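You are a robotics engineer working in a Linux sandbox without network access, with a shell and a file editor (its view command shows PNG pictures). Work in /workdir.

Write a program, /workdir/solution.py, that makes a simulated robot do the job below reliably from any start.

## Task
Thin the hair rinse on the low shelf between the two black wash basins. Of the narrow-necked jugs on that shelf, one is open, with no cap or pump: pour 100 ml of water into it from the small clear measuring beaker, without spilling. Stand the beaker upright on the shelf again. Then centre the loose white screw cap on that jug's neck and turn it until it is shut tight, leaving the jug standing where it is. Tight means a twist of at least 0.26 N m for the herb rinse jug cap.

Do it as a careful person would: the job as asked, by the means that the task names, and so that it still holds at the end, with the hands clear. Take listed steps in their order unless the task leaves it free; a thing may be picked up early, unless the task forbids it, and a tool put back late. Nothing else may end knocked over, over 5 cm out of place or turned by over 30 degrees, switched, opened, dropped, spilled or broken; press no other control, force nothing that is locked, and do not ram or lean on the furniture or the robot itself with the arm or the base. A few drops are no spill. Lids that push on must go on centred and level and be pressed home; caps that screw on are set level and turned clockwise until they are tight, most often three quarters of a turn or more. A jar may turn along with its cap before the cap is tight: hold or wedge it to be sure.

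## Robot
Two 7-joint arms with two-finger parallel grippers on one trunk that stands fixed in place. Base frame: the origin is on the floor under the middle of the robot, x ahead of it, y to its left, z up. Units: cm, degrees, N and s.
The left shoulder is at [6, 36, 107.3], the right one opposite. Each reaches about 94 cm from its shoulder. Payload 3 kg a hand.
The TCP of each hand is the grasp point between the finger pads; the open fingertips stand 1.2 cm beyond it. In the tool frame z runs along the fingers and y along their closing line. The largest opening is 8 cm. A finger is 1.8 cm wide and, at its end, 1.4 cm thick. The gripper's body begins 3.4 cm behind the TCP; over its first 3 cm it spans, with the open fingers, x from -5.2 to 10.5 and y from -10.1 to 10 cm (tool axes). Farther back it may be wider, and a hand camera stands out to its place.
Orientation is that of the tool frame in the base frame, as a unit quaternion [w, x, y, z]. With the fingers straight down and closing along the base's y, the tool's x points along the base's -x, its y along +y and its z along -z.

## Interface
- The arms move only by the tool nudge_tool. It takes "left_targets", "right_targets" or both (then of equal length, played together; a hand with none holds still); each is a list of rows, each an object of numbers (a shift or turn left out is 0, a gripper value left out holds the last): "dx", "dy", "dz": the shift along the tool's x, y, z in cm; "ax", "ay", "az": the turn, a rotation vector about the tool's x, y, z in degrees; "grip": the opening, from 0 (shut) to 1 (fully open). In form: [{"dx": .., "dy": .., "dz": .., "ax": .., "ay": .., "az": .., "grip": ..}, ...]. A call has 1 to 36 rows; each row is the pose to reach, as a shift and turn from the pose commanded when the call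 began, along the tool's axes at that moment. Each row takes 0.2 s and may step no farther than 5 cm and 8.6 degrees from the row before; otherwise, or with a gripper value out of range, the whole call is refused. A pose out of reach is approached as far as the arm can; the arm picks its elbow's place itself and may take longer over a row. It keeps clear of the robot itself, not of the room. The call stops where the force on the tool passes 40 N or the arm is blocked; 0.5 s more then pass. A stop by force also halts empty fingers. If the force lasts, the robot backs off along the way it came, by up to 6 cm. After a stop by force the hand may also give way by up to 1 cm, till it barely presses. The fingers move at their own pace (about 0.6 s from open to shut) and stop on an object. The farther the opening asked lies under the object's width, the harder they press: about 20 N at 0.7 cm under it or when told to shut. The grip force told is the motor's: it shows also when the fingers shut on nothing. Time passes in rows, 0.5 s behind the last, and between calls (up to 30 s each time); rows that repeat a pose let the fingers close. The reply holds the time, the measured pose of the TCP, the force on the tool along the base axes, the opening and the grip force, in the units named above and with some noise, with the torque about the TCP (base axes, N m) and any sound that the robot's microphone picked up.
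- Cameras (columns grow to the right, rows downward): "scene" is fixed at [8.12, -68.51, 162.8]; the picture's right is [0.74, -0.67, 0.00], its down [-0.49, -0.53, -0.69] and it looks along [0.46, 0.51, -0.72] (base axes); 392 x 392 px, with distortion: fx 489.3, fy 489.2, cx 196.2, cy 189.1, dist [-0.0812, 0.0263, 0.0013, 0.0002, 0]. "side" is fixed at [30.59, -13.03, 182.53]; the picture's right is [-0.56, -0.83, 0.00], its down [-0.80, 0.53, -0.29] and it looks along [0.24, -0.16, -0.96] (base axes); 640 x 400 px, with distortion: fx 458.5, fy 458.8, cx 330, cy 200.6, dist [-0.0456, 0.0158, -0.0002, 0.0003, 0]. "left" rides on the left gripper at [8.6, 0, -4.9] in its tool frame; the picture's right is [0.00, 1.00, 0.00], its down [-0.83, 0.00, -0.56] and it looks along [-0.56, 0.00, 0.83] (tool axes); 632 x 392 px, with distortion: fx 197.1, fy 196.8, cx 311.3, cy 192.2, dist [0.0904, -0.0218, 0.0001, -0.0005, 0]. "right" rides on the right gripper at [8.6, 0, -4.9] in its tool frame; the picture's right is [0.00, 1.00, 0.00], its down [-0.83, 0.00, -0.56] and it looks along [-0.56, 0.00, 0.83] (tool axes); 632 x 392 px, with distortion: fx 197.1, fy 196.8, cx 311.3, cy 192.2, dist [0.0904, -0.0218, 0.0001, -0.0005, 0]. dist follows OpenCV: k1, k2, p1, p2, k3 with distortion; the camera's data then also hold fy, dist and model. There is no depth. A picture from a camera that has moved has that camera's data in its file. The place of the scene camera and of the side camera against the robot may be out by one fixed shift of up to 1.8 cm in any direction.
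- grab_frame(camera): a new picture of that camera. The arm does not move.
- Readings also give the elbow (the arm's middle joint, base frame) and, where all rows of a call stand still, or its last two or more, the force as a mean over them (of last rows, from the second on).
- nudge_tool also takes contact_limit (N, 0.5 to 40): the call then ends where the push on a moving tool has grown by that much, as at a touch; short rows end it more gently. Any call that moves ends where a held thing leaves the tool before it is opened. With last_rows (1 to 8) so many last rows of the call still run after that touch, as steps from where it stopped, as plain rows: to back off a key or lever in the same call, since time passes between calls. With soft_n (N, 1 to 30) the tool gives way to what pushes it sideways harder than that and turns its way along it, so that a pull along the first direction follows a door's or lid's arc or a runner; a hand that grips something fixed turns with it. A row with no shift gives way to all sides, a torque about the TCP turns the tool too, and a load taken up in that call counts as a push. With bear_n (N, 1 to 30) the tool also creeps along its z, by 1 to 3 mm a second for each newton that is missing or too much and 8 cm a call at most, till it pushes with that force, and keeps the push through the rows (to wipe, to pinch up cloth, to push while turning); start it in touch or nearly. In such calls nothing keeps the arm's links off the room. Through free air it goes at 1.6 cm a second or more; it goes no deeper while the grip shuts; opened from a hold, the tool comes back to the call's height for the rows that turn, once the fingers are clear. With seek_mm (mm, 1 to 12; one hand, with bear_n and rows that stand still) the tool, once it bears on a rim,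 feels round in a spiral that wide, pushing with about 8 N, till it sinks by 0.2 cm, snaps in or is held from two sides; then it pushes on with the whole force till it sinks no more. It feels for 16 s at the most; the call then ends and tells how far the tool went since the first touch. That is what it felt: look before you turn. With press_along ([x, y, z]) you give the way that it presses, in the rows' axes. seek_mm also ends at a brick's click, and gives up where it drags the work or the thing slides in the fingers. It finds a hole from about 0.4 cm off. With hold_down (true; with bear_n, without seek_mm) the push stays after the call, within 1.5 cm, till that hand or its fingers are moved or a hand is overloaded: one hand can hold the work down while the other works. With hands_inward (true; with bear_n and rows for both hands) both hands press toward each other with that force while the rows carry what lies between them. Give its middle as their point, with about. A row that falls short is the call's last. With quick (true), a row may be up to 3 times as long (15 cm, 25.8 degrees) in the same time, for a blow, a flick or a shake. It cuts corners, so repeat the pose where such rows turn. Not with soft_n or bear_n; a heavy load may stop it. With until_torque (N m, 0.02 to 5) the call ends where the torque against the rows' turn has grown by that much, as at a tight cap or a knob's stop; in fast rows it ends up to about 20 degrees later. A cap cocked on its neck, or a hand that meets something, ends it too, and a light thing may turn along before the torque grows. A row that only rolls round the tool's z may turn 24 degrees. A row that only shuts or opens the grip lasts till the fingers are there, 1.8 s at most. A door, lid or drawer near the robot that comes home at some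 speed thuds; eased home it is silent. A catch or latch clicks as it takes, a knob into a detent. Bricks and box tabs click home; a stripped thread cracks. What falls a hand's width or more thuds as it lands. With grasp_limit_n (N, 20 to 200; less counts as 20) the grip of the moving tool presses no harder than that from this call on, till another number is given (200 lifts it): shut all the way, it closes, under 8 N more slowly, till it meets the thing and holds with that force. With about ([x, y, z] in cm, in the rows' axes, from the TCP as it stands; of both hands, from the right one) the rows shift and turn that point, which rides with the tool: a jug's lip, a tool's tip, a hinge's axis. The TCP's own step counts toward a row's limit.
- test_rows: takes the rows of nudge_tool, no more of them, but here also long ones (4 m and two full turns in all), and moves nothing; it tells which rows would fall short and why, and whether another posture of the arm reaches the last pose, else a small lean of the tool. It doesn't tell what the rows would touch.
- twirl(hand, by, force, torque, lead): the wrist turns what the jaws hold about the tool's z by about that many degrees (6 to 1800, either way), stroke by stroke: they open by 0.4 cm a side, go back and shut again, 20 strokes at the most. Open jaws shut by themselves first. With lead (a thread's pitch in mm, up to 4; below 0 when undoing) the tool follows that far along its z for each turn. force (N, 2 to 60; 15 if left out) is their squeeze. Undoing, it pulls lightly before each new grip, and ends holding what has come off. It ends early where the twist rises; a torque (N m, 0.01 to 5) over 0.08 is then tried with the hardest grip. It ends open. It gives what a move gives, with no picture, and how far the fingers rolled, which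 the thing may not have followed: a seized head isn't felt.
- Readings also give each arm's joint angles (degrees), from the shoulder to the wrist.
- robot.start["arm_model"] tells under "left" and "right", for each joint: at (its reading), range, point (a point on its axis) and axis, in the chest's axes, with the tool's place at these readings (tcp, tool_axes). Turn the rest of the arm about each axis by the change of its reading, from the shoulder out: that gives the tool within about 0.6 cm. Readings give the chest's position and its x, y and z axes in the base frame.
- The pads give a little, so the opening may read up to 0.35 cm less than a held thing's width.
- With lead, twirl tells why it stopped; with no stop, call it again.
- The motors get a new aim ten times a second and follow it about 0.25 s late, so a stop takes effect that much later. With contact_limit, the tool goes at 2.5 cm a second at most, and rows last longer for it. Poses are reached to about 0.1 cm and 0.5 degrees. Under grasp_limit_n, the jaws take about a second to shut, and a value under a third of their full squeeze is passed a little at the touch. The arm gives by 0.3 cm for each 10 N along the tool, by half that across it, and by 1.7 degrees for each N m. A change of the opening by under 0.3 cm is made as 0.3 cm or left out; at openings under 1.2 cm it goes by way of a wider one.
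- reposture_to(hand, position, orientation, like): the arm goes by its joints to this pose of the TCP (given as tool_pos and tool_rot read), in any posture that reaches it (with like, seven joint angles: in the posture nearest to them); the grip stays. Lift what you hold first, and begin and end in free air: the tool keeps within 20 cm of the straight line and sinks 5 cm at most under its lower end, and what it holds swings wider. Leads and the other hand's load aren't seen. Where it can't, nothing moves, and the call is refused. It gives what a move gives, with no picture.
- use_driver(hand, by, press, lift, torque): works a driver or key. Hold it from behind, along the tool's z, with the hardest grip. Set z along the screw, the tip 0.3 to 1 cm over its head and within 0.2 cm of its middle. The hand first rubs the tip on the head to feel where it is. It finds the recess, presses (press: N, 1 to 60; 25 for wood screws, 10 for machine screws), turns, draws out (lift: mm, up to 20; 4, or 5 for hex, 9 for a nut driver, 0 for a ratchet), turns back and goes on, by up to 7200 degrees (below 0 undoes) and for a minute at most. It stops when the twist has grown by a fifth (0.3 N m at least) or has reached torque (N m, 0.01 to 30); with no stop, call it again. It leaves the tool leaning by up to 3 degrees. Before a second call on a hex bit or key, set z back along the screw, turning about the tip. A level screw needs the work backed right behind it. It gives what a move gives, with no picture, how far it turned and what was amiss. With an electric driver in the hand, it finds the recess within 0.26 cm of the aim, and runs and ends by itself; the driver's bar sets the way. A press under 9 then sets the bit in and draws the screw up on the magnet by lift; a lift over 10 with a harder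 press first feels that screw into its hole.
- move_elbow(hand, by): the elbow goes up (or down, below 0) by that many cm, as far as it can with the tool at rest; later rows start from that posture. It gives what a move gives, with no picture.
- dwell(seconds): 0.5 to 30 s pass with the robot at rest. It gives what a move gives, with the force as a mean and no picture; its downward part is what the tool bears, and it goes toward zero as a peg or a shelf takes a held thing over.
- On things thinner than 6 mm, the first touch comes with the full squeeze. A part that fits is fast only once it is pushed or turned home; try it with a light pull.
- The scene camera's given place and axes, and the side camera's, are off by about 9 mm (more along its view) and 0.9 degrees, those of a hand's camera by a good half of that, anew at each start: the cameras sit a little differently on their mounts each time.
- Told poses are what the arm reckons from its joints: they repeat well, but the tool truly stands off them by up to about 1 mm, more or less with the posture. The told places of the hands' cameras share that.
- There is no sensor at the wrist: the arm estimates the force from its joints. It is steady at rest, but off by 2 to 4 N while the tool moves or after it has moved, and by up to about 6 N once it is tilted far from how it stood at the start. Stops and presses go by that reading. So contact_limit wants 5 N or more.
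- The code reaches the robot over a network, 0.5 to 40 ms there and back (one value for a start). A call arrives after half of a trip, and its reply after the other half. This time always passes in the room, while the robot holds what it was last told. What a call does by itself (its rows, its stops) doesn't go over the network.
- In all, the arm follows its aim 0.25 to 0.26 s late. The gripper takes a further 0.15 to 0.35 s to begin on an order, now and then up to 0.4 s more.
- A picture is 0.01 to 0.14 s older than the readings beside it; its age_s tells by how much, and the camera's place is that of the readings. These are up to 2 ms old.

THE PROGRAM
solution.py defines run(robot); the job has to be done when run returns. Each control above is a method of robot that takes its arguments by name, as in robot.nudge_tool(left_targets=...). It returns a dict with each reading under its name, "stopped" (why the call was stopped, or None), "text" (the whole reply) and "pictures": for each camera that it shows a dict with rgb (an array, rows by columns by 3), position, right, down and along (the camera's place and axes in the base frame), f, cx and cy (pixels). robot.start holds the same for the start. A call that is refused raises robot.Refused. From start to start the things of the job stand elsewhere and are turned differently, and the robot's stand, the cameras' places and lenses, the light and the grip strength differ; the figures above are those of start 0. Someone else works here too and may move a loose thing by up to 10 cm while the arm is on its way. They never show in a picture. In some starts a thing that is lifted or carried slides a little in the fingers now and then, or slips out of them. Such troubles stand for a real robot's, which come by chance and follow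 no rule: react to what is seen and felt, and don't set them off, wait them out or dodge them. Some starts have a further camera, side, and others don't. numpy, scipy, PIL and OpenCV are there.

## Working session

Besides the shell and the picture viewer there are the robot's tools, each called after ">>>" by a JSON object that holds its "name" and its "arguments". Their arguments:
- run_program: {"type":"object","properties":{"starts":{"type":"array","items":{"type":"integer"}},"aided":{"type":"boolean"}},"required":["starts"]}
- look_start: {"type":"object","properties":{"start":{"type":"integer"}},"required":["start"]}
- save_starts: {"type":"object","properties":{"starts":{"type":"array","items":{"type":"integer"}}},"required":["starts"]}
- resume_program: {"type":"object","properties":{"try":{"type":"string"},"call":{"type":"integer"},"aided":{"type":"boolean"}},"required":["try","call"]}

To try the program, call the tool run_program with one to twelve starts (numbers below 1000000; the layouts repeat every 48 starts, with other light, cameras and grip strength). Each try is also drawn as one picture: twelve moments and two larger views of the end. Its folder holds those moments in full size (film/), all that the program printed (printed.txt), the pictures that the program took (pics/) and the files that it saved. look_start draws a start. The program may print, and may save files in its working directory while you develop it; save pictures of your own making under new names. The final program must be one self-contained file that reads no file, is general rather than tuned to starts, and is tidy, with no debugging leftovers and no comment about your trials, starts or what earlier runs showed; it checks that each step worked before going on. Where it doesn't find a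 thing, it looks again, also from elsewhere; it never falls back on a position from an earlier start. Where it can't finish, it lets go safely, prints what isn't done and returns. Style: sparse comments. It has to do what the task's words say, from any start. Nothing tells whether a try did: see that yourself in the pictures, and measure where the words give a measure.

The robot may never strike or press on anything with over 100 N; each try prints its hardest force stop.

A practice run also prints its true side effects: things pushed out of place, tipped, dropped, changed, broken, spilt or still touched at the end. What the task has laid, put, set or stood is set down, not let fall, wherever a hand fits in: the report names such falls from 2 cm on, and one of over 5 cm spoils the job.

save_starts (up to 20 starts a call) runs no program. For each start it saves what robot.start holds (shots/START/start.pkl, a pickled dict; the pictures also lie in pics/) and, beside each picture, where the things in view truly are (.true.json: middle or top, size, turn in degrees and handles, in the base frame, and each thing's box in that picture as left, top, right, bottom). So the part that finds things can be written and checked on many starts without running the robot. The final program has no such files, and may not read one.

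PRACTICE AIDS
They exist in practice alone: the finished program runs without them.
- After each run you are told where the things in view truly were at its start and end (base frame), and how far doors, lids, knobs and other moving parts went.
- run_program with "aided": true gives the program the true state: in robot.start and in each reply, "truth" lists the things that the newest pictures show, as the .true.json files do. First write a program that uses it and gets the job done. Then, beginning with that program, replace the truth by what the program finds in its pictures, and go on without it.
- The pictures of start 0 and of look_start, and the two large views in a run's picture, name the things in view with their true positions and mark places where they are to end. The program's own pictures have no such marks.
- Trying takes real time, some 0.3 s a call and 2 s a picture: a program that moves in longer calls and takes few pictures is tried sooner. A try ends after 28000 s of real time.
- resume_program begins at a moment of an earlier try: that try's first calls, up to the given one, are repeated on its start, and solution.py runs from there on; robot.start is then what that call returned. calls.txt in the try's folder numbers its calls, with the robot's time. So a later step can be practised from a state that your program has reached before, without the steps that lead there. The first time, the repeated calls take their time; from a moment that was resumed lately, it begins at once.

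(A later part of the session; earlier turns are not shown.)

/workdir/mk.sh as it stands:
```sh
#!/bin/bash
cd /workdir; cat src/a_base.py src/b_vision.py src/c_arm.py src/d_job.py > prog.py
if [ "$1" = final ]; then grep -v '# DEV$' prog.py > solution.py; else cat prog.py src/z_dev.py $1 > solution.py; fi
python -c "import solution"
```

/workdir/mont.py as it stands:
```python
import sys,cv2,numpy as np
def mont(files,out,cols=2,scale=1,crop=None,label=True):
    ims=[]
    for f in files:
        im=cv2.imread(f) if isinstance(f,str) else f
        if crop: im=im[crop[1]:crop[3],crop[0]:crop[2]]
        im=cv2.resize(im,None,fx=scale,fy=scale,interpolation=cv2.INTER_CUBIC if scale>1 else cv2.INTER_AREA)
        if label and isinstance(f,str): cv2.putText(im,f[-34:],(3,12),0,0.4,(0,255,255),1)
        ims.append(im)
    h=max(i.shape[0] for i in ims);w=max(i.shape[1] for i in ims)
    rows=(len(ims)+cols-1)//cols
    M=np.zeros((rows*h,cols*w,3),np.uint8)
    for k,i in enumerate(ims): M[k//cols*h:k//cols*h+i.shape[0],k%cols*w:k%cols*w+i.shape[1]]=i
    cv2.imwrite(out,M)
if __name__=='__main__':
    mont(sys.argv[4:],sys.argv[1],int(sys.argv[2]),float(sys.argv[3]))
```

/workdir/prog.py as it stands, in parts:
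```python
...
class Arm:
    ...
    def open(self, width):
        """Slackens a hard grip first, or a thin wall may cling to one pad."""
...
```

>>> {"name": "run_program", "arguments": {"starts": [106,107,108,109,110,111,112,113,114,115,116,117]}}

```text
start 106: the program ran to its end; ended at 210 s after 134 calls; force stops 0; side effects: none; picture: runs/052_start106/film.png
truly, at the start (base frame, cm): measuring beaker middle [60.9, -13.9, 70.5], turned 9.0 degrees; herb rinse jug middle [76.1, -30.8, 78.9], turned -94.0 degrees; shampoo shelf top [73.0, -27.0, 65.5], turned -90.0 degrees; shampoo pump middle [78.9, -6.2, 100.0], slid to -0.0 (shut 0.0, open 1.8); left bowl tap knob middle [77.5, 12.2, 93.0], turned to 0.0 degrees (shut 0.0, open 90.0); detangler jug cap middle [76.2, -18.8, 91.7], turned -98.0 degrees
truly, at the end (base frame, cm): measuring beaker middle [61.7, -12.5, 70.5], turned 19.0 degrees; herb rinse jug middle [76.5, -30.6, 78.9], turned -108.0 degrees; shampoo shelf top [73.0, -27.0, 65.5], turned -90.0 degrees; herb rinse jug cap middle [76.6, -30.5, 91.7], turned 41.0 degrees; detangler jug cap middle [76.2, -18.8, 91.7], turned -98.0 degrees; blue shampoo jug cap middle [76.2, -42.4, 91.7], turned -94.0 degrees; shampoo pump middle [78.9, -6.2, 100.0], slid to -0.0 (shut 0.0, open 1.8); detangler jug middle [76.1, -18.9, 78.9], turned -98.0 degrees; blue shampoo jug middle [76.1, -42.5, 78.9], turned -94.0 degrees; frosted mixing jar middle [62.5, -46.5, 76.5], turned -90.0 degrees; yellow scrub sponge middle [85.5, -27.8, 124.8]; shampoo pump jug middle [80.5, -5.0, 81.1], turned -52.0 degrees; drain hair strainer middle [61.0, -3.7, 67.2], turned -90.0 degrees
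truly, parts that move: shampoo pump slides from 0 (shut) to 18 (open) mm: -0 at the start, -0 to -0 on the way, -0 at the end; left bowl tap knob turns from 0 (shut) to 90 (open) degrees: 0 at the start, 0 to 0 on the way, 0 at the end
Poured 102 ml.
The cap is tight.

start 107: the program ran to its end; ended at 206 s after 132 calls; force stops 0; side effects: none; picture: runs/052_start107/film.png
truly, at the start (base frame, cm): measuring beaker middle [56.6, -21.5, 70.5], turned -6.0 degrees; herb rinse jug middle [72.4, -30.8, 78.9], turned -94.0 degrees; shampoo shelf top [68.0, -27.0, 65.5], turned -90.0 degrees; shampoo pump middle [75.2, -6.2, 100.0], slid to -0.0 (shut 0.0, open 1.8); detangler jug cap middle [72.5, -18.8, 91.7], turned -98.0 degrees; left bowl tap knob middle [72.5, 12.2, 93.0], turned to 0.0 degrees (shut 0.0, open 90.0); yellow scrub sponge middle [80.5, -27.8, 124.8]; blue shampoo jug cap middle [72.5, -42.4, 91.7], turned -94.0 degrees
truly, at the end (base frame, cm): measuring beaker middle [57.3, -13.6, 70.5], turned -5.0 degrees; herb rinse jug middle [72.9, -30.8, 78.9], turned -105.0 degrees; shampoo shelf top [68.0, -27.0, 65.5], turned -90.0 degrees; herb rinse jug cap middle [73.0, -30.8, 91.7], turned 81.0 degrees; blue shampoo jug cap middle [72.5, -42.4, 91.7], turned -94.0 degrees; detangler jug cap middle [72.5, -18.8, 91.7], turned -98.0 degrees; shampoo pump middle [75.2, -6.2, 100.0], slid to -0.0 (shut 0.0, open 1.8); detangler jug middle [72.4, -18.9, 78.9], turned -98.0 degrees; blue shampoo jug middle [72.4, -42.5, 78.9], turned -94.0 degrees; frosted mixing jar middle [58.8, -46.5, 76.5], turned -90.0 degrees; yellow scrub sponge middle [80.5, -27.8, 124.8]; shampoo pump jug middle [76.8, -5.0, 81.1],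 turned -52.0 degrees; drain hair strainer middle [57.3, -3.7, 67.2], turned -90.0 degrees
truly, parts that move: shampoo pump slides from 0 (shut) to 18 (open) mm: -0 at the start, -0 to -0 on the way, -0 at the end; left bowl tap knob turns from 0 (shut) to 90 (open) degrees: 0 at the start, 0 to 0 on the way, 0 at the end
Poured 101 ml.
The cap is tight.

start 108: the program ran to its end; ended at 210 s after 132 calls; force stops 0; side effects: none; picture: runs/052_start108/film.png
truly, at the start (base frame, cm): measuring beaker middle [57.7, -18.5, 70.5], turned 169.0 degrees; herb rinse jug middle [72.4, -30.8, 78.9], turned -94.0 degrees; shampoo shelf top [68.0, -27.0, 65.5], turned -90.0 degrees; shampoo pump middle [75.2, -6.2, 100.0], slid to -0.0 (shut 0.0, open 1.8); blue shampoo jug cap middle [72.5, -42.4, 91.7], turned -94.0 degrees; yellow scrub sponge middle [80.5, -27.8, 124.8]; left bowl tap knob middle [72.5, 12.2, 93.0], turned to 0.0 degrees (shut 0.0, open 90.0); detangler jug cap middle [72.5, -18.8, 91.7], turned -98.0 degrees
truly, at the end (base frame, cm): measuring beaker middle [58.1, -12.7, 70.5], turned 178.0 degrees; herb rinse jug middle [72.6, -30.5, 78.9], turned -98.0 degrees; shampoo shelf top [68.0, -27.0, 65.5], turned -90.0 degrees; herb rinse jug cap middle [72.7, -30.5, 91.7], turned 51.0 degrees; detangler jug cap middle [72.5, -18.8, 91.7], turned -98.0 degrees; blue shampoo jug cap middle [72.5, -42.4, 91.7], turned -94.0 degrees; shampoo pump middle [75.2, -6.2, 100.0], slid to -0.0 (shut 0.0, open 1.8); detangler jug middle [72.4, -18.9, 78.9], turned -98.0 degrees; blue shampoo jug middle [72.4, -42.5, 78.9], turned -94.0 degrees; frosted mixing jar middle [58.8, -46.5, 76.5], turned -90.0 degrees;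 yellow scrub sponge middle [80.5, -27.8, 124.8]; shampoo pump jug middle [76.8, -4.9, 81.1], turned -52.0 degrees; drain hair strainer middle [57.3, -3.7, 67.2], turned -90.0 degrees
truly, parts that move: shampoo pump slides from 0 (shut) to 18 (open) mm: -0 at the start, -0 to -0 on the way, -0 at the end; left bowl tap knob turns from 0 (shut) to 90 (open) degrees: 0 at the start, 0 to 0 on the way, 0 at the end
Poured 103 ml.
The cap is tight.

start 109: the program ran to its end; ended at 204 s after 133 calls; force stops 0; side effects: none; picture: runs/052_start109/film.png
truly, at the start (base frame, cm): measuring beaker middle [57.3, -12.4, 70.5], turned 92.0 degrees; herb rinse jug middle [72.4, -30.8, 78.9], turned -94.0 degrees; shampoo shelf top [68.0, -27.0, 65.5], turned -90.0 degrees; shampoo pump middle [75.2, -6.2, 100.0], slid to -0.0 (shut 0.0, open 1.8); left bowl tap knob middle [72.5, 12.2, 93.0], turned to 0.0 degrees (shut 0.0, open 90.0); blue shampoo jug cap middle [72.5, -42.4, 91.7], turned -94.0 degrees; yellow scrub sponge middle [80.5, -27.8, 124.8]; detangler jug cap middle [72.5, -18.8, 91.7], turned -98.0 degrees; frosted mixing jar middle [58.8, -46.5, 76.5], turned -90.0 degrees
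truly, at the end (base frame, cm): measuring beaker middle [58.1, -12.6, 70.5], turned 92.0 degrees; herb rinse jug middle [72.8, -30.8, 78.9], turned -101.0 degrees; shampoo shelf top [68.0, -27.0, 65.5], turned -90.0 degrees; herb rinse jug cap middle [72.9, -30.8, 91.7], turned 60.0 degrees; blue shampoo jug cap middle [72.5, -42.4, 91.7], turned -94.0 degrees; detangler jug cap middle [72.5, -18.8, 91.7], turned -98.0 degrees; shampoo pump middle [75.2, -6.2, 100.0], slid to -0.0 (shut 0.0, open 1.8); detangler jug middle [72.4, -18.9, 78.9], turned -98.0 degrees; blue shampoo jug middle [72.4, -42.5, 78.9], turned -94.0 degrees; frosted mixing jar middle [58.8, -46.5, 76.5], turned -90.0 degrees; yellow scrub sponge middle [80.5, -27.8, 124.8]; shampoo pump jug middle [76.8, -4.9, 81.1], turned -52.0 degrees; drain hair strainer middle [57.3, -3.7, 67.2], turned -90.0 degrees
truly, parts that move: shampoo pump slides from 0 (shut) to 18 (open) mm: -0 at the start, -0 to -0 on the way, -0 at the end; left bowl tap knob turns from 0 (shut) to 90 (open) degrees: 0 at the start, 0 to 0 on the way, 0 at the end
Poured 101 ml.
The cap is tight.

start 110: the program ran to its end; ended at 200 s after 128 calls; force stops 0; side effects: none; picture: runs/052_start110/film.png
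truly, at the start (base frame, cm): measuring beaker middle [62.8, -19.2, 70.5], turned -107.0 degrees; herb rinse jug middle [77.4, -30.8, 78.9], turned -94.0 degrees; shampoo shelf top [73.0, -27.0, 65.5], turned -90.0 degrees; shampoo pump middle [80.2, -6.2, 100.0], slid to -0.0 (shut 0.0, open 1.8); yellow scrub sponge middle [85.5, -27.8, 124.8]; left bowl tap knob middle [77.5, 12.2, 93.0], turned to 0.0 degrees (shut 0.0, open 90.0); detangler jug cap middle [77.5, -18.8, 91.7], turned -98.0 degrees; blue shampoo jug cap middle [77.5, -42.4, 91.7], turned -94.0 degrees
truly, at the end (base frame, cm): measuring beaker middle [62.5, -13.5, 70.5], turned -102.0 degrees; herb rinse jug middle [77.2, -30.9, 78.9], turned -105.0 degrees; shampoo shelf top [73.0, -27.0, 65.5], turned -90.0 degrees; herb rinse jug cap middle [77.3, -30.8, 91.7], turned 83.0 degrees; blue shampoo jug cap middle [77.5, -42.4, 91.7], turned -94.0 degrees; detangler jug cap middle [77.5, -18.8, 91.7], turned -98.0 degrees; shampoo pump middle [80.2, -6.2, 100.0], slid to -0.0 (shut 0.0, open 1.8); blue shampoo jug middle [77.4, -42.5, 78.9], turned -94.0 degrees; detangler jug middle [77.4, -18.9, 78.9], turned -98.0 degrees; frosted mixing jar middle [63.8, -46.5, 76.5], turned -90.0 degrees; yellow scrub sponge middle [85.5, -27.8, 124.8]; shampoo pump jug middle [81.8, -5.0, 81.1], turned -52.0 degrees; drain hair strainer middle [62.3, -3.7, 67.2], turned -90.0 degrees
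truly, parts that move: shampoo pump slides from 0 (shut) to 18 (open) mm: -0 at the start, -0 to -0 on the way, -0 at the end; left bowl tap knob turns from 0 (shut) to 90 (open) degrees: 0 at the start, 0 to 0 on the way, 0 at the end
Poured 101 ml.
The cap is tight.

start 111: the program ran to its end; ended at 205 s after 133 calls; force stops 0; side effects: none; picture: runs/052_start111/film.png
truly, at the start (base frame, cm): measuring beaker middle [63.7, -14.0, 70.5], turned -133.0 degrees; herb rinse jug middle [77.4, -30.8, 78.9], turned -94.0 degrees; shampoo shelf top [73.0, -27.0, 65.5], turned -90.0 degrees; shampoo pump middle [80.2, -6.2, 100.0], slid to -0.0 (shut 0.0, open 1.8); left bowl tap knob middle [77.5, 12.2, 93.0], turned to 0.0 degrees (shut 0.0, open 90.0); detangler jug cap middle [77.5, -18.8, 91.7], turned -98.0 degrees; yellow scrub sponge middle [85.5, -27.8, 124.8]; blue shampoo jug cap middle [77.5, -42.4, 91.7], turned -94.0 degrees
truly, at the end (base frame, cm): measuring beaker middle [63.0, -12.6, 70.5], turned -132.0 degrees; herb rinse jug middle [77.6, -30.4, 78.9], turned -100.0 degrees; shampoo shelf top [73.0, -27.0, 65.5], turned -90.0 degrees; herb rinse jug cap middle [77.6, -30.3, 91.7], turned 50.0 degrees; detangler jug cap middle [77.5, -18.8, 91.7], turned -98.0 degrees; blue shampoo jug cap middle [77.5, -42.4, 91.7], turned -94.0 degrees; shampoo pump middle [80.2, -6.2, 100.0], slid to -0.0 (shut 0.0, open 1.8); detangler jug middle [77.4, -18.9, 78.9], turned -98.0 degrees; blue shampoo jug middle [77.4, -42.5, 78.9], turned -94.0 degrees; frosted mixing jar middle [63.8, -46.5, 76.5], turned -90.0 degrees; yellow scrub sponge middle [85.5, -27.8, 124.8]; shampoo pump jug middle [81.8, -5.0, 81.1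], turned -52.0 degrees; drain hair strainer middle [62.3, -3.7, 67.2], turned -90.0 degrees
truly, parts that move: shampoo pump slides from 0 (shut) to 18 (open) mm: -0 at the start, -0 to -0 on the way, -0 at the end; left bowl tap knob turns from 0 (shut) to 90 (open) degrees: 0 at the start, 0 to 0 on the way, 0 at the end
Poured 103 ml.
The cap is tight.

start 112: the program ran to its end; ended at 199 s after 127 calls; force stops 0; side effects: none; picture: runs/052_start112/film.png
truly, at the start (base frame, cm): measuring beaker middle [56.7, -25.3, 70.5], turned -32.0 degrees; herb rinse jug middle [72.4, -35.8, 78.9], turned -94.0 degrees; shampoo shelf top [68.0, -32.0, 65.5], turned -90.0 degrees; shampoo pump middle [75.2, -11.2, 100.0], slid to -0.0 (shut 0.0, open 1.8); left bowl tap knob middle [72.5, 7.2, 93.0], turned to 0.0 degrees (shut 0.0, open 90.0); yellow scrub sponge middle [80.5, -32.8, 124.8]
truly, at the end (base frame, cm): measuring beaker middle [57.0, -19.1, 70.5], turned -41.0 degrees; herb rinse jug middle [72.7, -35.6, 78.9], turned -99.0 degrees; shampoo shelf top [68.0, -32.0, 65.5], turned -90.0 degrees; herb rinse jug cap middle [72.8, -35.5, 91.7], turned 83.0 degrees; detangler jug cap middle [72.5, -23.8, 91.7], turned -98.0 degrees; blue shampoo jug cap middle [72.5, -47.4, 91.7], turned -94.0 degrees; shampoo pump middle [75.2, -11.2, 100.0], slid to -0.0 (shut 0.0, open 1.8); detangler jug middle [72.4, -23.9, 78.9], turned -98.0 degrees; blue shampoo jug middle [72.4, -47.5, 78.9], turned -94.0 degrees; frosted mixing jar middle [58.8, -51.5, 76.5], turned -90.0 degrees; yellow scrub sponge middle [80.5, -32.8, 124.8]; shampoo pump jug middle [76.8, -10.0, 81.1], turned -52.0 degrees; drain hair strainer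 middle [57.3, -8.7, 67.2], turned -90.0 degrees
truly, parts that move: shampoo pump slides from 0 (shut) to 18 (open) mm: -0 at the start, -0 to -0 on the way, -0 at the end; left bowl tap knob turns from 0 (shut) to 90 (open) degrees: 0 at the start, 0 to 0 on the way, 0 at the end
Poured 102 ml.
The cap is tight.

start 113: the program ran to its end; ended at 204 s after 132 calls; force stops 0; side effects: none; picture: runs/052_start113/film.png
truly, at the start (base frame, cm): measuring beaker middle [52.1, -24.2, 70.5], turned 52.0 degrees; herb rinse jug middle [67.4, -35.8, 78.9], turned -94.0 degrees; shampoo shelf top [63.0, -32.0, 65.5], turned -90.0 degrees; blue shampoo jug cap middle [67.5, -47.4, 91.7], turned -94.0 degrees; shampoo pump middle [70.2, -11.2, 100.0], slid to -0.0 (shut 0.0, open 1.8); yellow scrub sponge middle [75.5, -32.8, 124.8]; left bowl tap knob middle [67.5, 7.2, 93.0], turned to 0.0 degrees (shut 0.0, open 90.0)
truly, at the end (base frame, cm): measuring beaker middle [53.1, -17.6, 70.5], turned 72.0 degrees; herb rinse jug middle [67.8, -35.8, 78.9], turned -105.0 degrees; shampoo shelf top [63.0, -32.0, 65.5], turned -90.0 degrees; herb rinse jug cap middle [67.9, -35.7, 91.7], turned 60.0 degrees; detangler jug cap middle [67.5, -23.8, 91.7], turned -98.0 degrees; blue shampoo jug cap middle [67.5, -47.4, 91.7], turned -94.0 degrees; shampoo pump middle [70.2, -11.2, 100.0], slid to -0.0 (shut 0.0, open 1.8); detangler jug middle [67.4, -23.9, 78.9], turned -98.0 degrees; blue shampoo jug middle [67.4, -47.5, 78.9], turned -94.0 degrees; frosted mixing jar middle [53.8, -51.5, 76.5], turned -90.0 degrees; yellow scrub sponge middle [75.5, -32.8, 124.8]; shampoo pump jug middle [71.8, -10.0, 81.1], turned -52.0 degrees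; drain hair strainer middle [52.3, -8.7, 67.2], turned -90.0 degrees
truly, parts that move: shampoo pump slides from 0 (shut) to 18 (open) mm: -0 at the start, -0 to -0 on the way, -0 at the end; left bowl tap knob turns from 0 (shut) to 90 (open) degrees: 0 at the start, 0 to 0 on the way, 0 at the end
Poured 101 ml.
The cap is tight.

start 114: the program ran to its end; ended at 201 s after 132 calls; force stops 1, the hardest at 40 N; side effects: none; picture: runs/052_start114/film.png
truly, at the start (base frame, cm): measuring beaker middle [59.5, -20.2, 70.5], turned -126.0 degrees; herb rinse jug middle [72.4, -30.8, 78.9], turned -94.0 degrees; shampoo shelf top [68.0, -27.0, 65.5], turned -90.0 degrees; shampoo pump middle [75.2, -6.2, 100.0], slid to -0.0 (shut 0.0, open 1.8); yellow scrub sponge middle [80.5, -27.8, 124.8]; left bowl tap knob middle [72.5, 12.2, 93.0], turned to 0.0 degrees (shut 0.0, open 90.0); detangler jug cap middle [72.5, -18.8, 91.7], turned -98.0 degrees
truly, at the end (base frame, cm): measuring beaker middle [58.2, -12.8, 70.5], turned -110.0 degrees; herb rinse jug middle [72.9, -30.8, 78.9], turned -101.0 degrees; shampoo shelf top [68.0, -27.0, 65.5], turned -90.0 degrees; herb rinse jug cap middle [72.9, -30.7, 91.7], turned 37.0 degrees; blue shampoo jug cap middle [72.5, -42.4, 91.7], turned -94.0 degrees; detangler jug cap middle [72.5, -18.8, 91.7], turned -98.0 degrees; shampoo pump middle [75.2, -6.2, 100.0], slid to -0.0 (shut 0.0, open 1.8); detangler jug middle [72.4, -18.9, 78.9], turned -98.0 degrees; blue shampoo jug middle [72.4, -42.5, 78.9], turned -94.0 degrees; frosted mixing jar middle [58.8, -46.5, 76.5], turned -90.0 degrees; yellow scrub sponge middle [80.5, -27.8, 124.8]; shampoo pump jug middle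 [76.8, -5.0, 81.1], turned -52.0 degrees; drain hair strainer middle [57.3, -3.7, 67.2], turned -90.0 degrees
truly, parts that move: shampoo pump slides from 0 (shut) to 18 (open) mm: -0 at the start, -0 to -0 on the way, -0 at the end; left bowl tap knob turns from 0 (shut) to 90 (open) degrees: 0 at the start, 0 to 0 on the way, 0 at the end
Poured 95 ml.
The cap is tight.

start 115: the program ran to its end; ended at 232 s after 151 calls; force stops 0; side effects: none; picture: runs/052_start115/film.png
truly, at the start (base frame, cm): measuring beaker middle [60.3, -16.7, 70.5], turned -34.0 degrees; herb rinse jug middle [72.4, -30.8, 78.9], turned -94.0 degrees; shampoo shelf top [68.0, -27.0, 65.5], turned -90.0 degrees; shampoo pump middle [75.2, -6.2, 100.0], slid to -0.0 (shut 0.0, open 1.8); yellow scrub sponge middle [80.5, -27.8, 124.8]; blue shampoo jug cap middle [72.5, -42.4, 91.7], turned -94.0 degrees; left bowl tap knob middle [72.5, 12.2, 93.0], turned to 0.0 degrees (shut 0.0, open 90.0); detangler jug cap middle [72.5, -18.8, 91.7], turned -98.0 degrees; frosted mixing jar middle [58.8, -46.5, 76.5], turned -90.0 degrees
truly, at the end (base frame, cm): measuring beaker middle [58.3, -12.8, 70.5], turned -36.0 degrees; herb rinse jug middle [72.6, -30.5, 78.9], turned -98.0 degrees; shampoo shelf top [68.0, -27.0, 65.5], turned -90.0 degrees; herb rinse jug cap middle [72.7, -30.4, 91.7], turned 64.0 degrees; detangler jug cap middle [72.5, -18.8, 91.7], turned -98.0 degrees; blue shampoo jug cap middle [72.5, -42.4, 91.7], turned -94.0 degrees; shampoo pump middle [75.2, -6.2, 100.0], slid to -0.0 (shut 0.0, open 1.8); detangler jug middle [72.4, -18.9, 78.9], turned -98.0 degrees; blue shampoo jug middle [72.4, -42.5, 78.9], turned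 -94.0 degrees; frosted mixing jar middle [58.8, -46.5, 76.5], turned -90.0 degrees; yellow scrub sponge middle [80.5, -27.8, 124.8]; shampoo pump jug middle [76.8, -4.9, 81.1], turned -52.0 degrees; drain hair strainer middle [57.3, -3.7, 67.2], turned -90.0 degrees
truly, parts that move: shampoo pump slides from 0 (shut) to 18 (open) mm: -0 at the start, -0 to -0 on the way, -0 at the end; left bowl tap knob turns from 0 (shut) to 90 (open) degrees: 0 at the start, 0 to 0 on the way, 0 at the end
Starting again: what was held slipped out of the fingers.
Poured 95 ml.
The cap is tight.

start 116: the program ran to its end; ended at 206 s after 133 calls; force stops 0; side effects: none; picture: runs/052_start116/film.png
truly, at the start (base frame, cm): measuring beaker middle [58.0, -18.3, 70.5], turned -152.0 degrees; herb rinse jug middle [72.4, -30.8, 78.9], turned -94.0 degrees; shampoo shelf top [68.0, -27.0, 65.5], turned -90.0 degrees; shampoo pump middle [75.2, -6.2, 100.0], slid to -0.0 (shut 0.0, open 1.8); left bowl tap knob middle [72.5, 12.2, 93.0], turned to 0.0 degrees (shut 0.0, open 90.0); yellow scrub sponge middle [80.5, -27.8, 124.8]; detangler jug cap middle [72.5, -18.8, 91.7], turned -98.0 degrees
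truly, at the end (base frame, cm): measuring beaker middle [58.1, -12.7, 70.5], turned -143.0 degrees; herb rinse jug middle [73.0, -30.9, 78.9], turned -111.0 degrees; shampoo shelf top [68.0, -27.0, 65.5], turned -90.0 degrees; herb rinse jug cap middle [73.1, -30.8, 91.7], turned 38.0 degrees; blue shampoo jug cap middle [72.5, -42.4, 91.7], turned -94.0 degrees; detangler jug cap middle [72.5, -18.8, 91.7], turned -98.0 degrees; shampoo pump middle [75.2, -6.2, 100.0], slid to -0.0 (shut 0.0, open 1.8); detangler jug middle [72.4, -18.9, 78.9], turned -98.0 degrees; blue shampoo jug middle [72.4, -42.5, 78.9], turned -94.0 degrees; frosted mixing jar middle [58.8, -46.5, 76.5], turned -90.0 degrees; yellow scrub sponge middle [80.5, -27.8, 124.8]; shampoo pump jug middle [76.8, -4.9, 81.1], turned -52.0 degrees; drain hair strainer middle [57.3, -3.7, 67.2], turned -90.0 degrees
truly, parts that move: shampoo pump slides from 0 (shut) to 18 (open) mm: -0 at the start, -0 to -0 on the way, -0 at the end; left bowl tap knob turns from 0 (shut) to 90 (open) degrees: 0 at the start, 0 to 0 on the way, 0 at the end
Poured 102 ml.
The cap is tight.

start 117: the program ran to its end; ended at 204 s after 132 calls; force stops 0; side effects: none; picture: runs/052_start117/film.png
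truly, at the start (base frame, cm): measuring beaker middle [61.2, -21.4, 70.5], turned 1.0 degrees; herb rinse jug middle [77.4, -30.8, 78.9], turned -94.0 degrees; shampoo shelf top [73.0, -27.0, 65.5], turned -90.0 degrees; blue shampoo jug cap middle [77.5, -42.4, 91.7], turned -94.0 degrees; yellow scrub sponge middle [85.5, -27.8, 124.8]; shampoo pump middle [80.2, -6.2, 100.0], slid to -0.0 (shut 0.0, open 1.8); frosted mixing jar middle [63.8, -46.5, 76.5], turned -90.0 degrees
truly, at the end (base frame, cm): measuring beaker middle [62.6, -13.6, 70.5], turned 8.0 degrees; herb rinse jug middle [77.5, -30.6, 78.9], turned -97.0 degrees; shampoo shelf top [73.0, -27.0, 65.5], turned -90.0 degrees; herb rinse jug cap middle [77.6, -30.5, 91.7], turned 82.0 degrees; blue shampoo jug cap middle [77.5, -42.4, 91.7], turned -94.0 degrees; detangler jug cap middle [77.5, -18.8, 91.7], turned -98.0 degrees; shampoo pump middle [80.2, -6.2, 100.0], slid to -0.0 (shut 0.0, open 1.8); detangler jug middle [77.4, -18.9, 78.9], turned -98.0 degrees; blue shampoo jug middle [77.4, -42.5, 78.9], turned -94.0 degrees; frosted mixing jar middle [63.8, -46.5, 76.5], turned -90.0 degrees; yellow scrub sponge middle [85.5, -27.8, 124.8]; shampoo pump jug middle [81.8, -4.9, 81.1], turned -52.0 degrees; drain hair strainer middle [62.3, -3.7, 67.2], turned -90.0 degrees
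truly, parts that move: shampoo pump slides from 0 (shut) to 18 (open) mm: -0 at the start, -0 to -0 on the way, -0 at the end; left bowl tap knob turns from 0 (shut) to 90 (open) degrees: 0 at the start, 0 to 0 on the way, 0 at the end
Poured 104 ml.
The cap is tight.
```

```bash
cd /workdir; cat t24.py; python t24.py 052; echo; cat runs/052_start114/calls.txt | cut -c1-220; ls runs/052_start114 runs/052_start114/pics | head -80
```

```text
import sys,glob,json,cv2,numpy as np,pickle
from mont import mont
ims=[]
for r in sys.argv[1:]:
  for d in sorted(glob.glob(f'runs/{r}*'),key=lambda d:int(d.split('start')[1])):
    fs=sorted(glob.glob(d+'/pics/*_right.json')); P=[json.load(open(f)) for f in fs]
    try:
        side=[i for i,p in enumerate(P) if p['position'][2]<95]
        k=[i for i in range(side[0],len(P)) if P[i]['right'][1]>0.9][0]
    except IndexError: continue
    im=cv2.imread(fs[k][:-4]+'png')[30:160,270:430]
    im=np.clip((im.astype(float)-25)*2,0,255).astype(np.uint8)
    im=cv2.resize(im,None,fx=1.2,fy=1.2,interpolation=cv2.INTER_CUBIC); cv2.putText(im,d[5:],(3,12),0,.45,(0,255,255),1); ims.append(im)
mont(ims,'v/a.png',8)

1 3.4 s nudge_tool
2 6.2 s nudge_tool
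3 7.2 s dwell
4 7.2 s grab_frame
5 9.2 s nudge_tool
6 10.2 s dwell
7 10.2 s grab_frame
8 12.1 s nudge_tool
9 13.1 s dwell
10 13.1 s grab_frame
11 15.7 s nudge_tool
12 16.7 s dwell
13 16.7 s grab_frame
14 18.6 s nudge_tool
15 19.6 s dwell
16 19.6 s grab_frame
17 21.6 s nudge_tool
18 22.6 s dwell
19 22.6 s grab_frame
20 25.1 s nudge_tool
21 26.1 s dwell
22 26.1 s grab_frame
23 28.1 s nudge_tool
24 29.1 s dwell
25 29.1 s grab_frame
26 31.0 s nudge_tool
27 32.0 s dwell
28 32.0 s grab_frame
29 43.2 s nudge_tool
30 46.1 s reposture_to
31 46.8 s nudge_tool
32 47.5 s nudge_tool
33 48.5 s dwell
34 48.5 s grab_frame
35 48.8 s test_rows
36 51.0 s nudge_tool
37 52.0 s dwell
38 52.0 s grab_frame
39 54.7 s nudge_tool
40 55.7 s dwell
41 55.7 s grab_frame
42 57.6 s nudge_tool
43 58.6 s dwell
44 58.6 s grab_frame
45 60.3 s nudge_tool
46 61.4 s dwell
47 61.4 s grab_frame
48 66.8 s nudge_tool
49 67.8 s dwell
50 67.8 s grab_frame
51 70.1 s nudge_tool
52 71.1 s dwell
53 71.1 s grab_frame
54 73.0 s nudge_tool
55 74.0 s dwell
56 74.0 s grab_frame
57 80.4 s nudge_tool
58 81.4 s dwell
59 81.4 s grab_frame
60 85.0 s nudge_tool
61 87.7 s nudge_tool
62 88.7 s dwell
63 88.7 s grab_frame
64 90.3 s test_rows
65 94.0 s nudge_tool
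66 95.0 s dwell
67 95.0 s grab_frame
68 96.2 s nudge_tool
69 99.2 s nudge_tool
70 100.3 s nudge_tool
71 101.6 s nudge_tool
72 102.7 s nudge_tool
73 103.7 s dwell
74 103.7 s grab_frame
75 106.2 s nudge_tool
76 107.2 s dwell
77 107.2 s grab_frame
78 109.8 s nudge_tool
79 112.8 s reposture_to
80 113.5 s nudge_tool
81 114.8 s nudge_tool
82 115.8 s dwell
83 115.8 s grab_frame
84 120.9 s nudge_tool
85 121.9 s dwell
86 121.9 s grab_frame
87 124.3 s nudge_tool
88 127.0 s nudge_tool
89 127.9 s nudge_tool
90 129.6 s nudge_tool
91 134.9 s nudge_tool
92 136.0 s nudge_tool
93 139.2 s nudge_tool
94 140.2 s dwell
95 140.2 s grab_frame
96 145.8 s nudge_tool
97 146.6 s nudge_tool
98 147.6 s dwell
99 147.6 s grab_frame
100 148.6 s nudge_tool
101 152.4 s nudge_tool
102 153.5 s nudge_tool
103 155.0 s nudge_tool
104 155.7 s nudge_tool
105 156.4 s nudge_tool
106 158.0 s nudge_tool
107 159.7 s nudge_tool
108 163.2 s nudge_tool
109 164.1 s nudge_tool
110 165.2 s nudge_tool
111 166.7 s nudge_tool
112 170.2 s nudge_tool
113 170.9 s nudge_tool
114 172.4 s nudge_tool
115 174.1 s nudge_tool
116 177.6 s nudge_tool
117 178.5 s nudge_tool
118 179.6 s nudge_tool
119 181.1 s nudge_tool
120 184.0 s nudge_tool
121 184.7 s nudge_tool
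122 186.7 s nudge_tool
123 187.8 s dwell
124 187.8 s grab_frame
125 189.5 s nudge_tool
126 192.3 s nudge_tool
127 193.2 s nudge_tool
128 194.2 s dwell
129 194.2 s grab_frame
130 195.7 s nudge_tool
131 197.2 s nudge_tool
132 201.1 s nudge_tool
runs/052_start114:
calls.txt
film
film.png
pics
printed.txt
solution.py

runs/052_start114/pics:
000_left.json
000_left.png
000_right.json
000_right.png
000_scene.json
000_scene.png
000_side.json
000_side.png
005_right.json
005_right.png
008_right.json
008_right.png
012_right.json
012_right.png
015_right.json
015_right.png
019_right.json
019_right.png
022_right.json
022_right.png
026_right.json
026_right.png
029_right.json
029_right.png
033_right.json
033_right.png
041_right.json
041_right.png
045_right.json
045_right.png
049_right.json
049_right.png
052_right.json
052_right.png
056_right.json
056_right.png
060_right.json
060_right.png
063_right.json
063_right.png
067_right.json
067_right.png
071_right.json
071_right.png
076_right.json
076_right.png
081_right.json
081_right.png
089_right.json
089_right.png
093_right.json
093_right.png
100_right.json
100_right.png
104_right.json
104_right.png
115_right.json
115_right.png
120_right.json
120_right.png
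149_right.json
149_right.png
155_right.json
155_right.png
```

View /workdir/runs/052_start114/film.png

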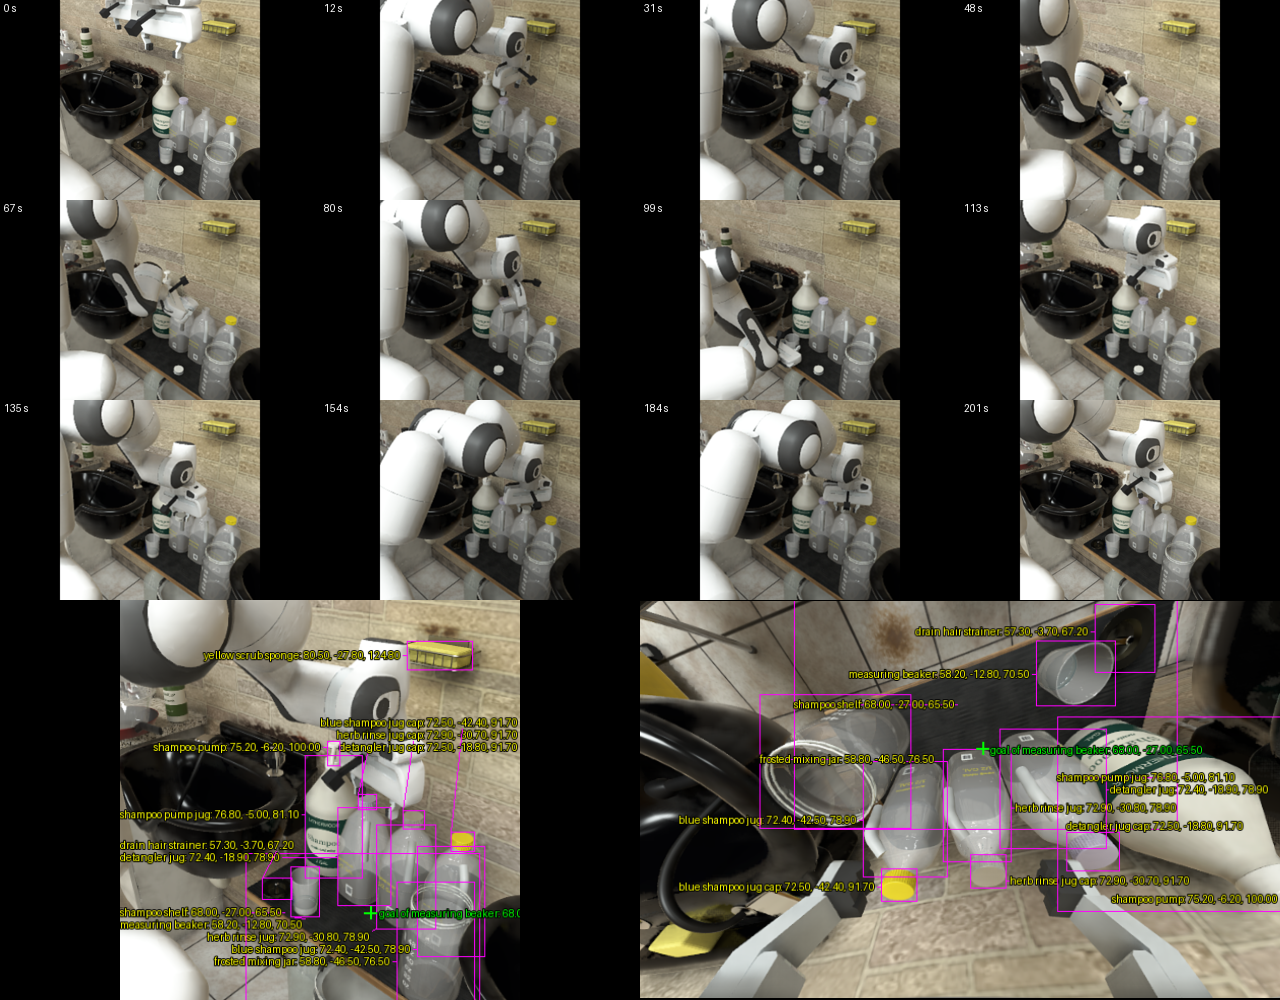

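```bash
cd /workdir && python - <<'E'
import numpy as np
def load(s):
    L=[l.split() for l in open(f'runs/052_start{s}/calls.txt')]
    t=np.array([float(l[1]) for l in L]); return np.diff(np.r_[0,t]),[l[3] for l in L]
S=[114,107,108,113,117]
D={s:load(s) for s in S}
for i in range(28,132):
    if any(D[s][1][i] not in('dwell','grab_frame') for s in S):
        print(i+1,' '.join(f'{D[s][1][i][:5]} {D[s][0][i]:4.1f} |' for s in S))
E
cat runs/052_start114/printed.txt; cat src/z_dev.py | head -80
```

```text
29 nudge 11.2 | nudge 11.1 | nudge 11.0 | nudge 11.2 | nudge 11.0 |
30 repos  2.9 | repos  3.0 | repos  3.0 | repos  3.0 | repos  2.9 |
31 nudge  0.7 | nudge  0.7 | nudge  0.7 | nudge  0.7 | nudge  0.7 |
32 nudge  0.7 | nudge  0.7 | nudge  0.7 | nudge  0.7 | nudge  0.7 |
35 test_  0.3 | test_  0.4 | test_  0.3 | test_  0.3 | test_  0.3 |
36 nudge  2.2 | nudge  2.1 | nudge  2.9 | nudge  2.1 | nudge  2.1 |
39 nudge  2.7 | nudge  2.9 | nudge  3.7 | nudge  2.9 | nudge  2.6 |
42 nudge  1.9 | nudge  1.8 | nudge  2.3 | nudge  2.1 | nudge  1.8 |
45 nudge  1.7 | nudge  1.8 | nudge  1.7 | nudge  1.8 | nudge  1.8 |
48 nudge  5.4 | nudge  5.5 | nudge  5.4 | nudge  5.5 | nudge  5.5 |
51 nudge  2.3 | nudge  2.3 | nudge  2.3 | nudge  2.3 | nudge  2.3 |
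54 nudge  1.9 | nudge  1.9 | nudge  1.9 | nudge  1.5 | nudge  1.6 |
57 nudge  6.4 | nudge  6.4 | nudge  6.4 | nudge  6.5 | nudge  6.6 |
60 nudge  3.6 | nudge  3.6 | nudge  3.6 | nudge  3.6 | nudge  3.6 |
61 nudge  2.7 | nudge  2.7 | nudge  2.8 | nudge  2.8 | nudge  2.7 |
64 test_  1.6 | test_  1.6 | test_  1.9 | test_  1.6 | test_  2.0 |
65 nudge  3.7 | nudge  3.8 | nudge  3.7 | nudge  3.8 | nudge  3.8 |
68 nudge  1.2 | nudge  1.2 | nudge  1.2 | nudge  1.2 | nudge  1.2 |
69 nudge  3.0 | nudge  3.2 | nudge  3.2 | nudge  3.0 | nudge  3.1 |
70 nudge  1.1 | nudge  1.1 | nudge  1.1 | nudge  1.1 | nudge  1.2 |
71 nudge  1.3 | nudge  1.5 | nudge  1.5 | nudge  1.5 | nudge  1.3 |
72 nudge  1.1 | nudge  1.1 | nudge  1.2 | nudge  1.1 | nudge  1.1 |
75 nudge  2.5 | nudge  2.5 | nudge  2.6 | nudge  2.5 | nudge  2.5 |
78 nudge  2.6 | nudge  2.6 | nudge  2.5 | nudge  2.6 | nudge  2.7 |
79 repos  3.0 | repos  2.9 | repos  3.0 | repos  3.0 | repos  2.9 |
80 nudge  0.7 | nudge  0.8 | nudge  0.7 | nudge  0.8 | nudge  0.7 |
81 nudge  1.3 | nudge  1.3 | nudge  1.3 | nudge  1.3 | nudge  1.4 |
84 nudge  5.1 | nudge  5.2 | nudge  4.9 | nudge  5.1 | nudge  4.9 |
87 nudge  2.4 | nudge  2.4 | nudge  2.5 | nudge  2.5 | nudge  2.5 |
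88 nudge  2.7 | nudge  3.2 | nudge  3.2 | nudge  2.8 | nudge  2.9 |
89 nudge  0.9 | nudge  1.0 | nudge  1.0 | nudge  0.9 | nudge  0.9 |
90 nudge  1.7 | nudge  1.7 | nudge  1.5 | nudge  1.8 | nudge  2.0 |
91 nudge  5.3 | nudge  5.5 | nudge  5.3 | nudge  5.3 | nudge  5.3 |
92 nudge  1.1 | nudge  1.1 | nudge  1.2 | nudge  1.1 | nudge  1.1 |
93 nudge  3.2 | nudge  2.4 | nudge  3.1 | nudge  3.1 | nudge  2.4 |
96 nudge  5.6 | nudge  5.7 | nudge  5.8 | nudge  5.7 | nudge  5.7 |
97 nudge  0.8 | nudge  0.7 | nudge  0.7 | nudge  0.7 | nudge  0.9 |
100 nudge  1.0 | nudge  1.1 | nudge  1.1 | nudge  1.1 | nudge  1.2 |
101 nudge  3.8 | nudge  3.6 | nudge  3.2 | nudge  3.4 | nudge  3.4 |
102 nudge  1.1 | nudge  1.1 | nudge  1.1 | nudge  1.1 | nudge  1.1 |
103 nudge  1.5 | nudge  1.5 | nudge  1.4 | nudge  1.3 | nudge  1.6 |
104 nudge  0.7 | nudge  0.7 | nudge  0.7 | nudge  0.7 | nudge  0.7 |
105 nudge  0.7 | nudge  0.8 | nudge  0.7 | nudge  0.7 | nudge  0.7 |
106 nudge  1.6 | nudge  1.5 | nudge  2.1 | nudge  2.1 | nudge  2.0 |
107 nudge  1.7 | nudge  1.7 | nudge  1.7 | nudge  1.7 | nudge  1.8 |
108 nudge  3.5 | nudge  3.5 | nudge  3.5 | nudge  3.5 | nudge  3.5 |
109 nudge  0.9 | nudge  0.9 | nudge  1.0 | nudge  0.9 | nudge  0.9 |
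110 nudge  1.1 | nudge  1.2 | nudge  1.1 | nudge  1.1 | nudge  1.1 |
111 nudge  1.5 | nudge  1.5 | nudge  1.9 | nudge  1.6 | nudge  1.6 |
112 nudge  3.5 | nudge  3.5 | nudge  3.6 | nudge  3.5 | nudge  3.5 |
113 nudge  0.7 | nudge  0.7 | nudge  0.7 | nudge  0.7 | nudge  0.7 |
114 nudge  1.5 | nudge  1.5 | nudge  2.1 | nudge  1.5 | nudge  2.1 |
115 nudge  1.7 | nudge  1.8 | nudge  1.7 | nudge  1.8 | nudge  1.7 |
116 nudge  3.5 | nudge  3.5 | nudge  3.5 | nudge  3.5 | nudge  3.5 |
117 nudge  0.9 | nudge  0.9 | nudge  1.0 | nudge  0.9 | nudge  0.9 |
118 nudge  1.1 | nudge  1.1 | nudge  1.1 | nudge  1.1 | nudge  1.2 |
119 nudge  1.5 | nudge  1.5 | nudge  1.9 | nudge  1.5 | nudge  1.5 |
120 nudge  2.9 | nudge  3.0 | nudge  3.0 | nudge  3.0 | nudge  3.1 |
121 nudge  0.7 | nudge  0.7 | nudge  0.7 | nudge  0.7 | nudge  0.7 |
122 nudge  2.0 | nudge  1.8 | nudge  1.6 | nudge  2.0 | nudge  1.5 |
125 nudge  1.7 | nudge  1.8 | nudge  1.8 | nudge  1.8 | nudge  1.9 |
126 nudge  2.8 | nudge  3.4 | nudge  2.9 | nudge  3.5 | nudge  3.4 |
127 nudge  0.9 | nudge  0.9 | nudge  0.9 | nudge  0.9 | nudge  0.9 |
130 nudge  1.5 | nudge  1.5 | nudge  1.5 | nudge  1.5 | nudge  1.5 |
131 nudge  1.5 | nudge  1.5 | nudge  1.5 | nudge  2.0 | nudge  1.7 |
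132 nudge  3.9 | nudge  3.7 | nudge  3.8 | nudge  3.7 | nudge  3.8 |
Poured 95 ml.
The cap is tight.


import pickle, sys as _sys
_log = []
def _fmt(a):
    if isinstance(a, np.ndarray) and a.ndim: return '[' + ','.join(f'{x:.2f}' for x in a.ravel()) + ']'
    if isinstance(a, (float, np.floating, np.ndarray)): return f'{float(a):.2f}'
    return str(a)
def note(*a):
    with open('log.txt', 'a') as f: f.write(' '.join(map(_fmt, a)) + '\n')
_n = [0]
def _dev_look(self):
    self.arm.rest()
    r = self.robot.grab_frame(camera='right')
    pic = dict(r['pictures']['right'])
    tag = _sys._getframe(1).f_code.co_name
    if tag in ('check_held', 'search'): tag = _sys._getframe(2).f_code.co_name
    pickle.dump(dict(pic, reading={k: v for k, v in self.arm.state.items() if k != 'pictures'}, truth=r.get('truth'), mount=self.mount,
                     job={k: v for k, v in vars(self).items() if k not in ('robot', 'arm', 'held')}, held=self.held and (vars(self.held), self.held.pose)), open(f'v{_n[0]:02d}_{tag}.pkl', 'wb'))
    T = {t['name']: t for t in r.get('truth') or []}
    txt = ' '.join(f"{s}{T[n]['centre']}/{T[n]['yaw']:.0f}/{T[n].get('tilt')}" for s, n in (('B', 'measuring beaker'), ('J', 'herb rinse jug'), ('C', 'herb rinse jug cap')) if n in T)
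    note(f"  [{_n[0]} {tag} t={self.arm.state['time_s']} w={self.arm.state['right_width']} g={self.arm.state['right_grasp_force']} q={[round(a) for a in self.arm.state['right_joint angles']]}]".replace(', ', ','), txt.replace(', ', ','))
    _n[0] += 1
    return View(pic, self.mount)
Job.look = _dev_look
_follow = Arm.follow
def _dev_follow(self, poses, **options):
    ok = _follow(self, poses, **options)
    extra = [l for l in self.state['text'].split('\n') if not l.startswith(('time_s', 'chest', 'left_', 'right_')) and 'joints allow' not in l]
    if extra or not self.near(poses[-1], .5, 2.5): note('  MOVE', _sys._getframe(2).f_code.co_name, _sys._getframe(3).f_code.co_name, np.round(apart(self.pose, poses[-1]), 2), [e[:200] for e in extra])
    return ok
Arm.follow = _dev_follow
_nudge = Arm.nudge
def _dev_nudge(self, rows, **options):
    try:
        _nudge(self, rows, **options)
    finally:
        s = self.state
        extra = [l for l in s['text'].split('\n') if not l.startswith(('time_s', 'chest', 'left_', 'right_')) and 'joints allow' not in l]
        with open('nudges.txt', 'a') as f:
            f.write(f"{s['time_s']} {_sys._getframe(1).f_code.co_name}<{_sys._getframe(2).f_code.co_name} n={len(rows)} grip={rows[-1].get('grip')} p={s['right_tool_pos']} w={s['right_width']} g={s['right_grasp_force']} F={s['right_ft_force']} M={s['right_moment']} {extra}\n")
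Arm.nudge = _dev_nudge
```

View /workdir/v/a.png

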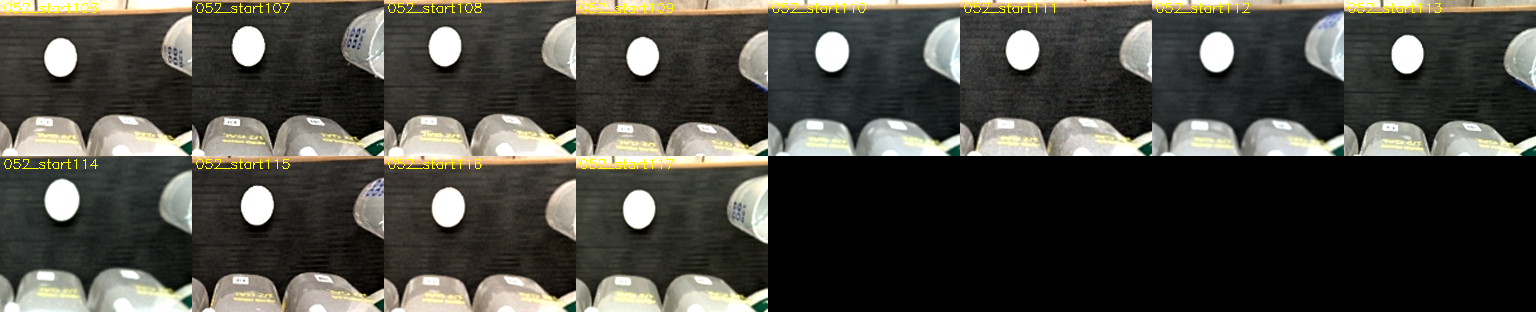

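```bash
cd /workdir && ./mk.sh && md5sum final_v2.py && cat summ.py lg.sh t29.py
```

```text
b6c97c97376710e45f2421709ef3852d  final_v2.py
import sys,glob,re
import numpy as np
for d in sorted(glob.glob(f'runs/{sys.argv[1]}*'),key=lambda d:(d[:8],int(d.split('start')[1]))):
    try: L=open(d+'/log.txt').read().split('\n')
    except FileNotFoundError: continue
    out=[]; last={}; 
    looks=[l for l in L if l.startswith('  [')]
    for l in looks:
        w=float(re.search(r'w=([\d.]+)',l)[1]); tag=l.split()[0][1:]+l.split()[1]
        for k,x,y,z,yaw,tilt in re.findall(r'([BJC])\[([-\d.]+),([-\d.]+),([-\d.]+)\]/([-\d]+)/(\w+)',l):
            p=(float(x),float(y),float(z))
            if k in last and w>7.5 and last[k][1]>7.5 and max(abs(a-b) for a,b in zip(p,last[k][0]))>.9: out.append(f'MOVED {k}@{tag} {last[k][0]}->{p}/{tilt}')
            last[k]=(p,w)
    g=max([float(re.search(r'g=([\d.]+)',l)[1]) for l in looks])
    T=np.array([eval(l.split()[1])+[float(l.split()[2])] for l in L if l.startswith('track')] or [[0,0,0]])
    out.append('slide %.1f %.1f s%.2f'%(*[c[abs(c).argmax()] for c in T.T[:2]],T[:,-1].min()))
    H=np.array([eval(l.split()[2])+[float(l.split()[3])] for l in L if l.startswith('held cap')] or [[0,0,0,0,0]])
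    for l in L:
        if l.startswith('POURED'): t=l.split(); out.append(f'P{t[1][:-1]}/{t[3][:-3]}')
        if l.startswith('final'): out.append(l)
        if l.startswith(('touch','eased')): out.append(l[0]+l.split()[1].split(',')[-1][:-1]+'/'+l.split(',')[-1][:-4])
        if l.startswith('down by'): out.append('d'+l.split(',')[-1][:-1])
        if l.startswith('seat'): out.append('cap %.1f %.1f %.0f s%.2f '%(*[c[abs(c).argmax()] for c in H.T[[0,2,3]]],H[:,4].min())+l)
        if l.startswith('stroke') and l.split()[1]!='115': t=l.split(); out.append(f'st{t[1]} {t[4].split(",")[-1][:-4]} M{t[6]} {t[8][0]}')
        if l.startswith('  MOVE') and 'changed by as much' not in l and not l.endswith(('[]',"N']")): out.append(l[2:110])
        if l.startswith('plan') and not l.startswith('plan (0'): out.append(l)
    rel=[(int(m[2])-int(m[1])) for l in looks if ('seat_cap' in l or 'turn_cap' in l or 'withdraw' in l) for m in [re.search(r'J\[[^\]]*\]/([-\d]+)/\w+ C\[[^\]]*\]/([-\d]+)',l)] if m]
    seat=[i for i,l in enumerate([l for l in looks if ('seat_cap' in l or 'turn_cap' in l or 'withdraw' in l) and 'C[' in l and 'J[' in l]) if 'seat_cap' in l]
    if seat and len(rel)>seat[-1]+1: out.append(f'rel {(rel[seat[-1]]-rel[-1])%360}')
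    print(d[5:],f'g{g:.0f}',' | '.join(out))
#!/bin/bash
# lg.sh run-dir [grep-out pattern]
grep -v -e "survey t" -e "^test" runs/$1*/log.txt | sed 's/ q=[^ ]*//' | cut -c1-${2:-170}
import sys,glob,pickle,cv2,numpy as np
from mont import mont
ims=[]
for r in sys.argv[1:]:
  for d in sorted(glob.glob(f'runs/{r}*'),key=lambda d:int(d.split('start')[1])):
    a=pickle.load(open(sorted(glob.glob(d+'/v*_take_cap.pkl'))[0],'rb'))['rgb'][30:160,270:430,::-1]
    a=np.clip((a.astype(float)-25)*2,0,255).astype(np.uint8)
    b=pickle.load(open(sorted(glob.glob(d+'/v*_pour.pkl'))[-1],'rb'))['rgb'][90:230,230:390,::-1]
    im=cv2.resize(np.vstack([b,a]),None,fx=1.6,fy=1.6,interpolation=cv2.INTER_CUBIC); cv2.putText(im,d[5:],(3,12),0,.45,(0,255,255),1); ims.append(im)
mont(ims,'v/a.png',6)
```

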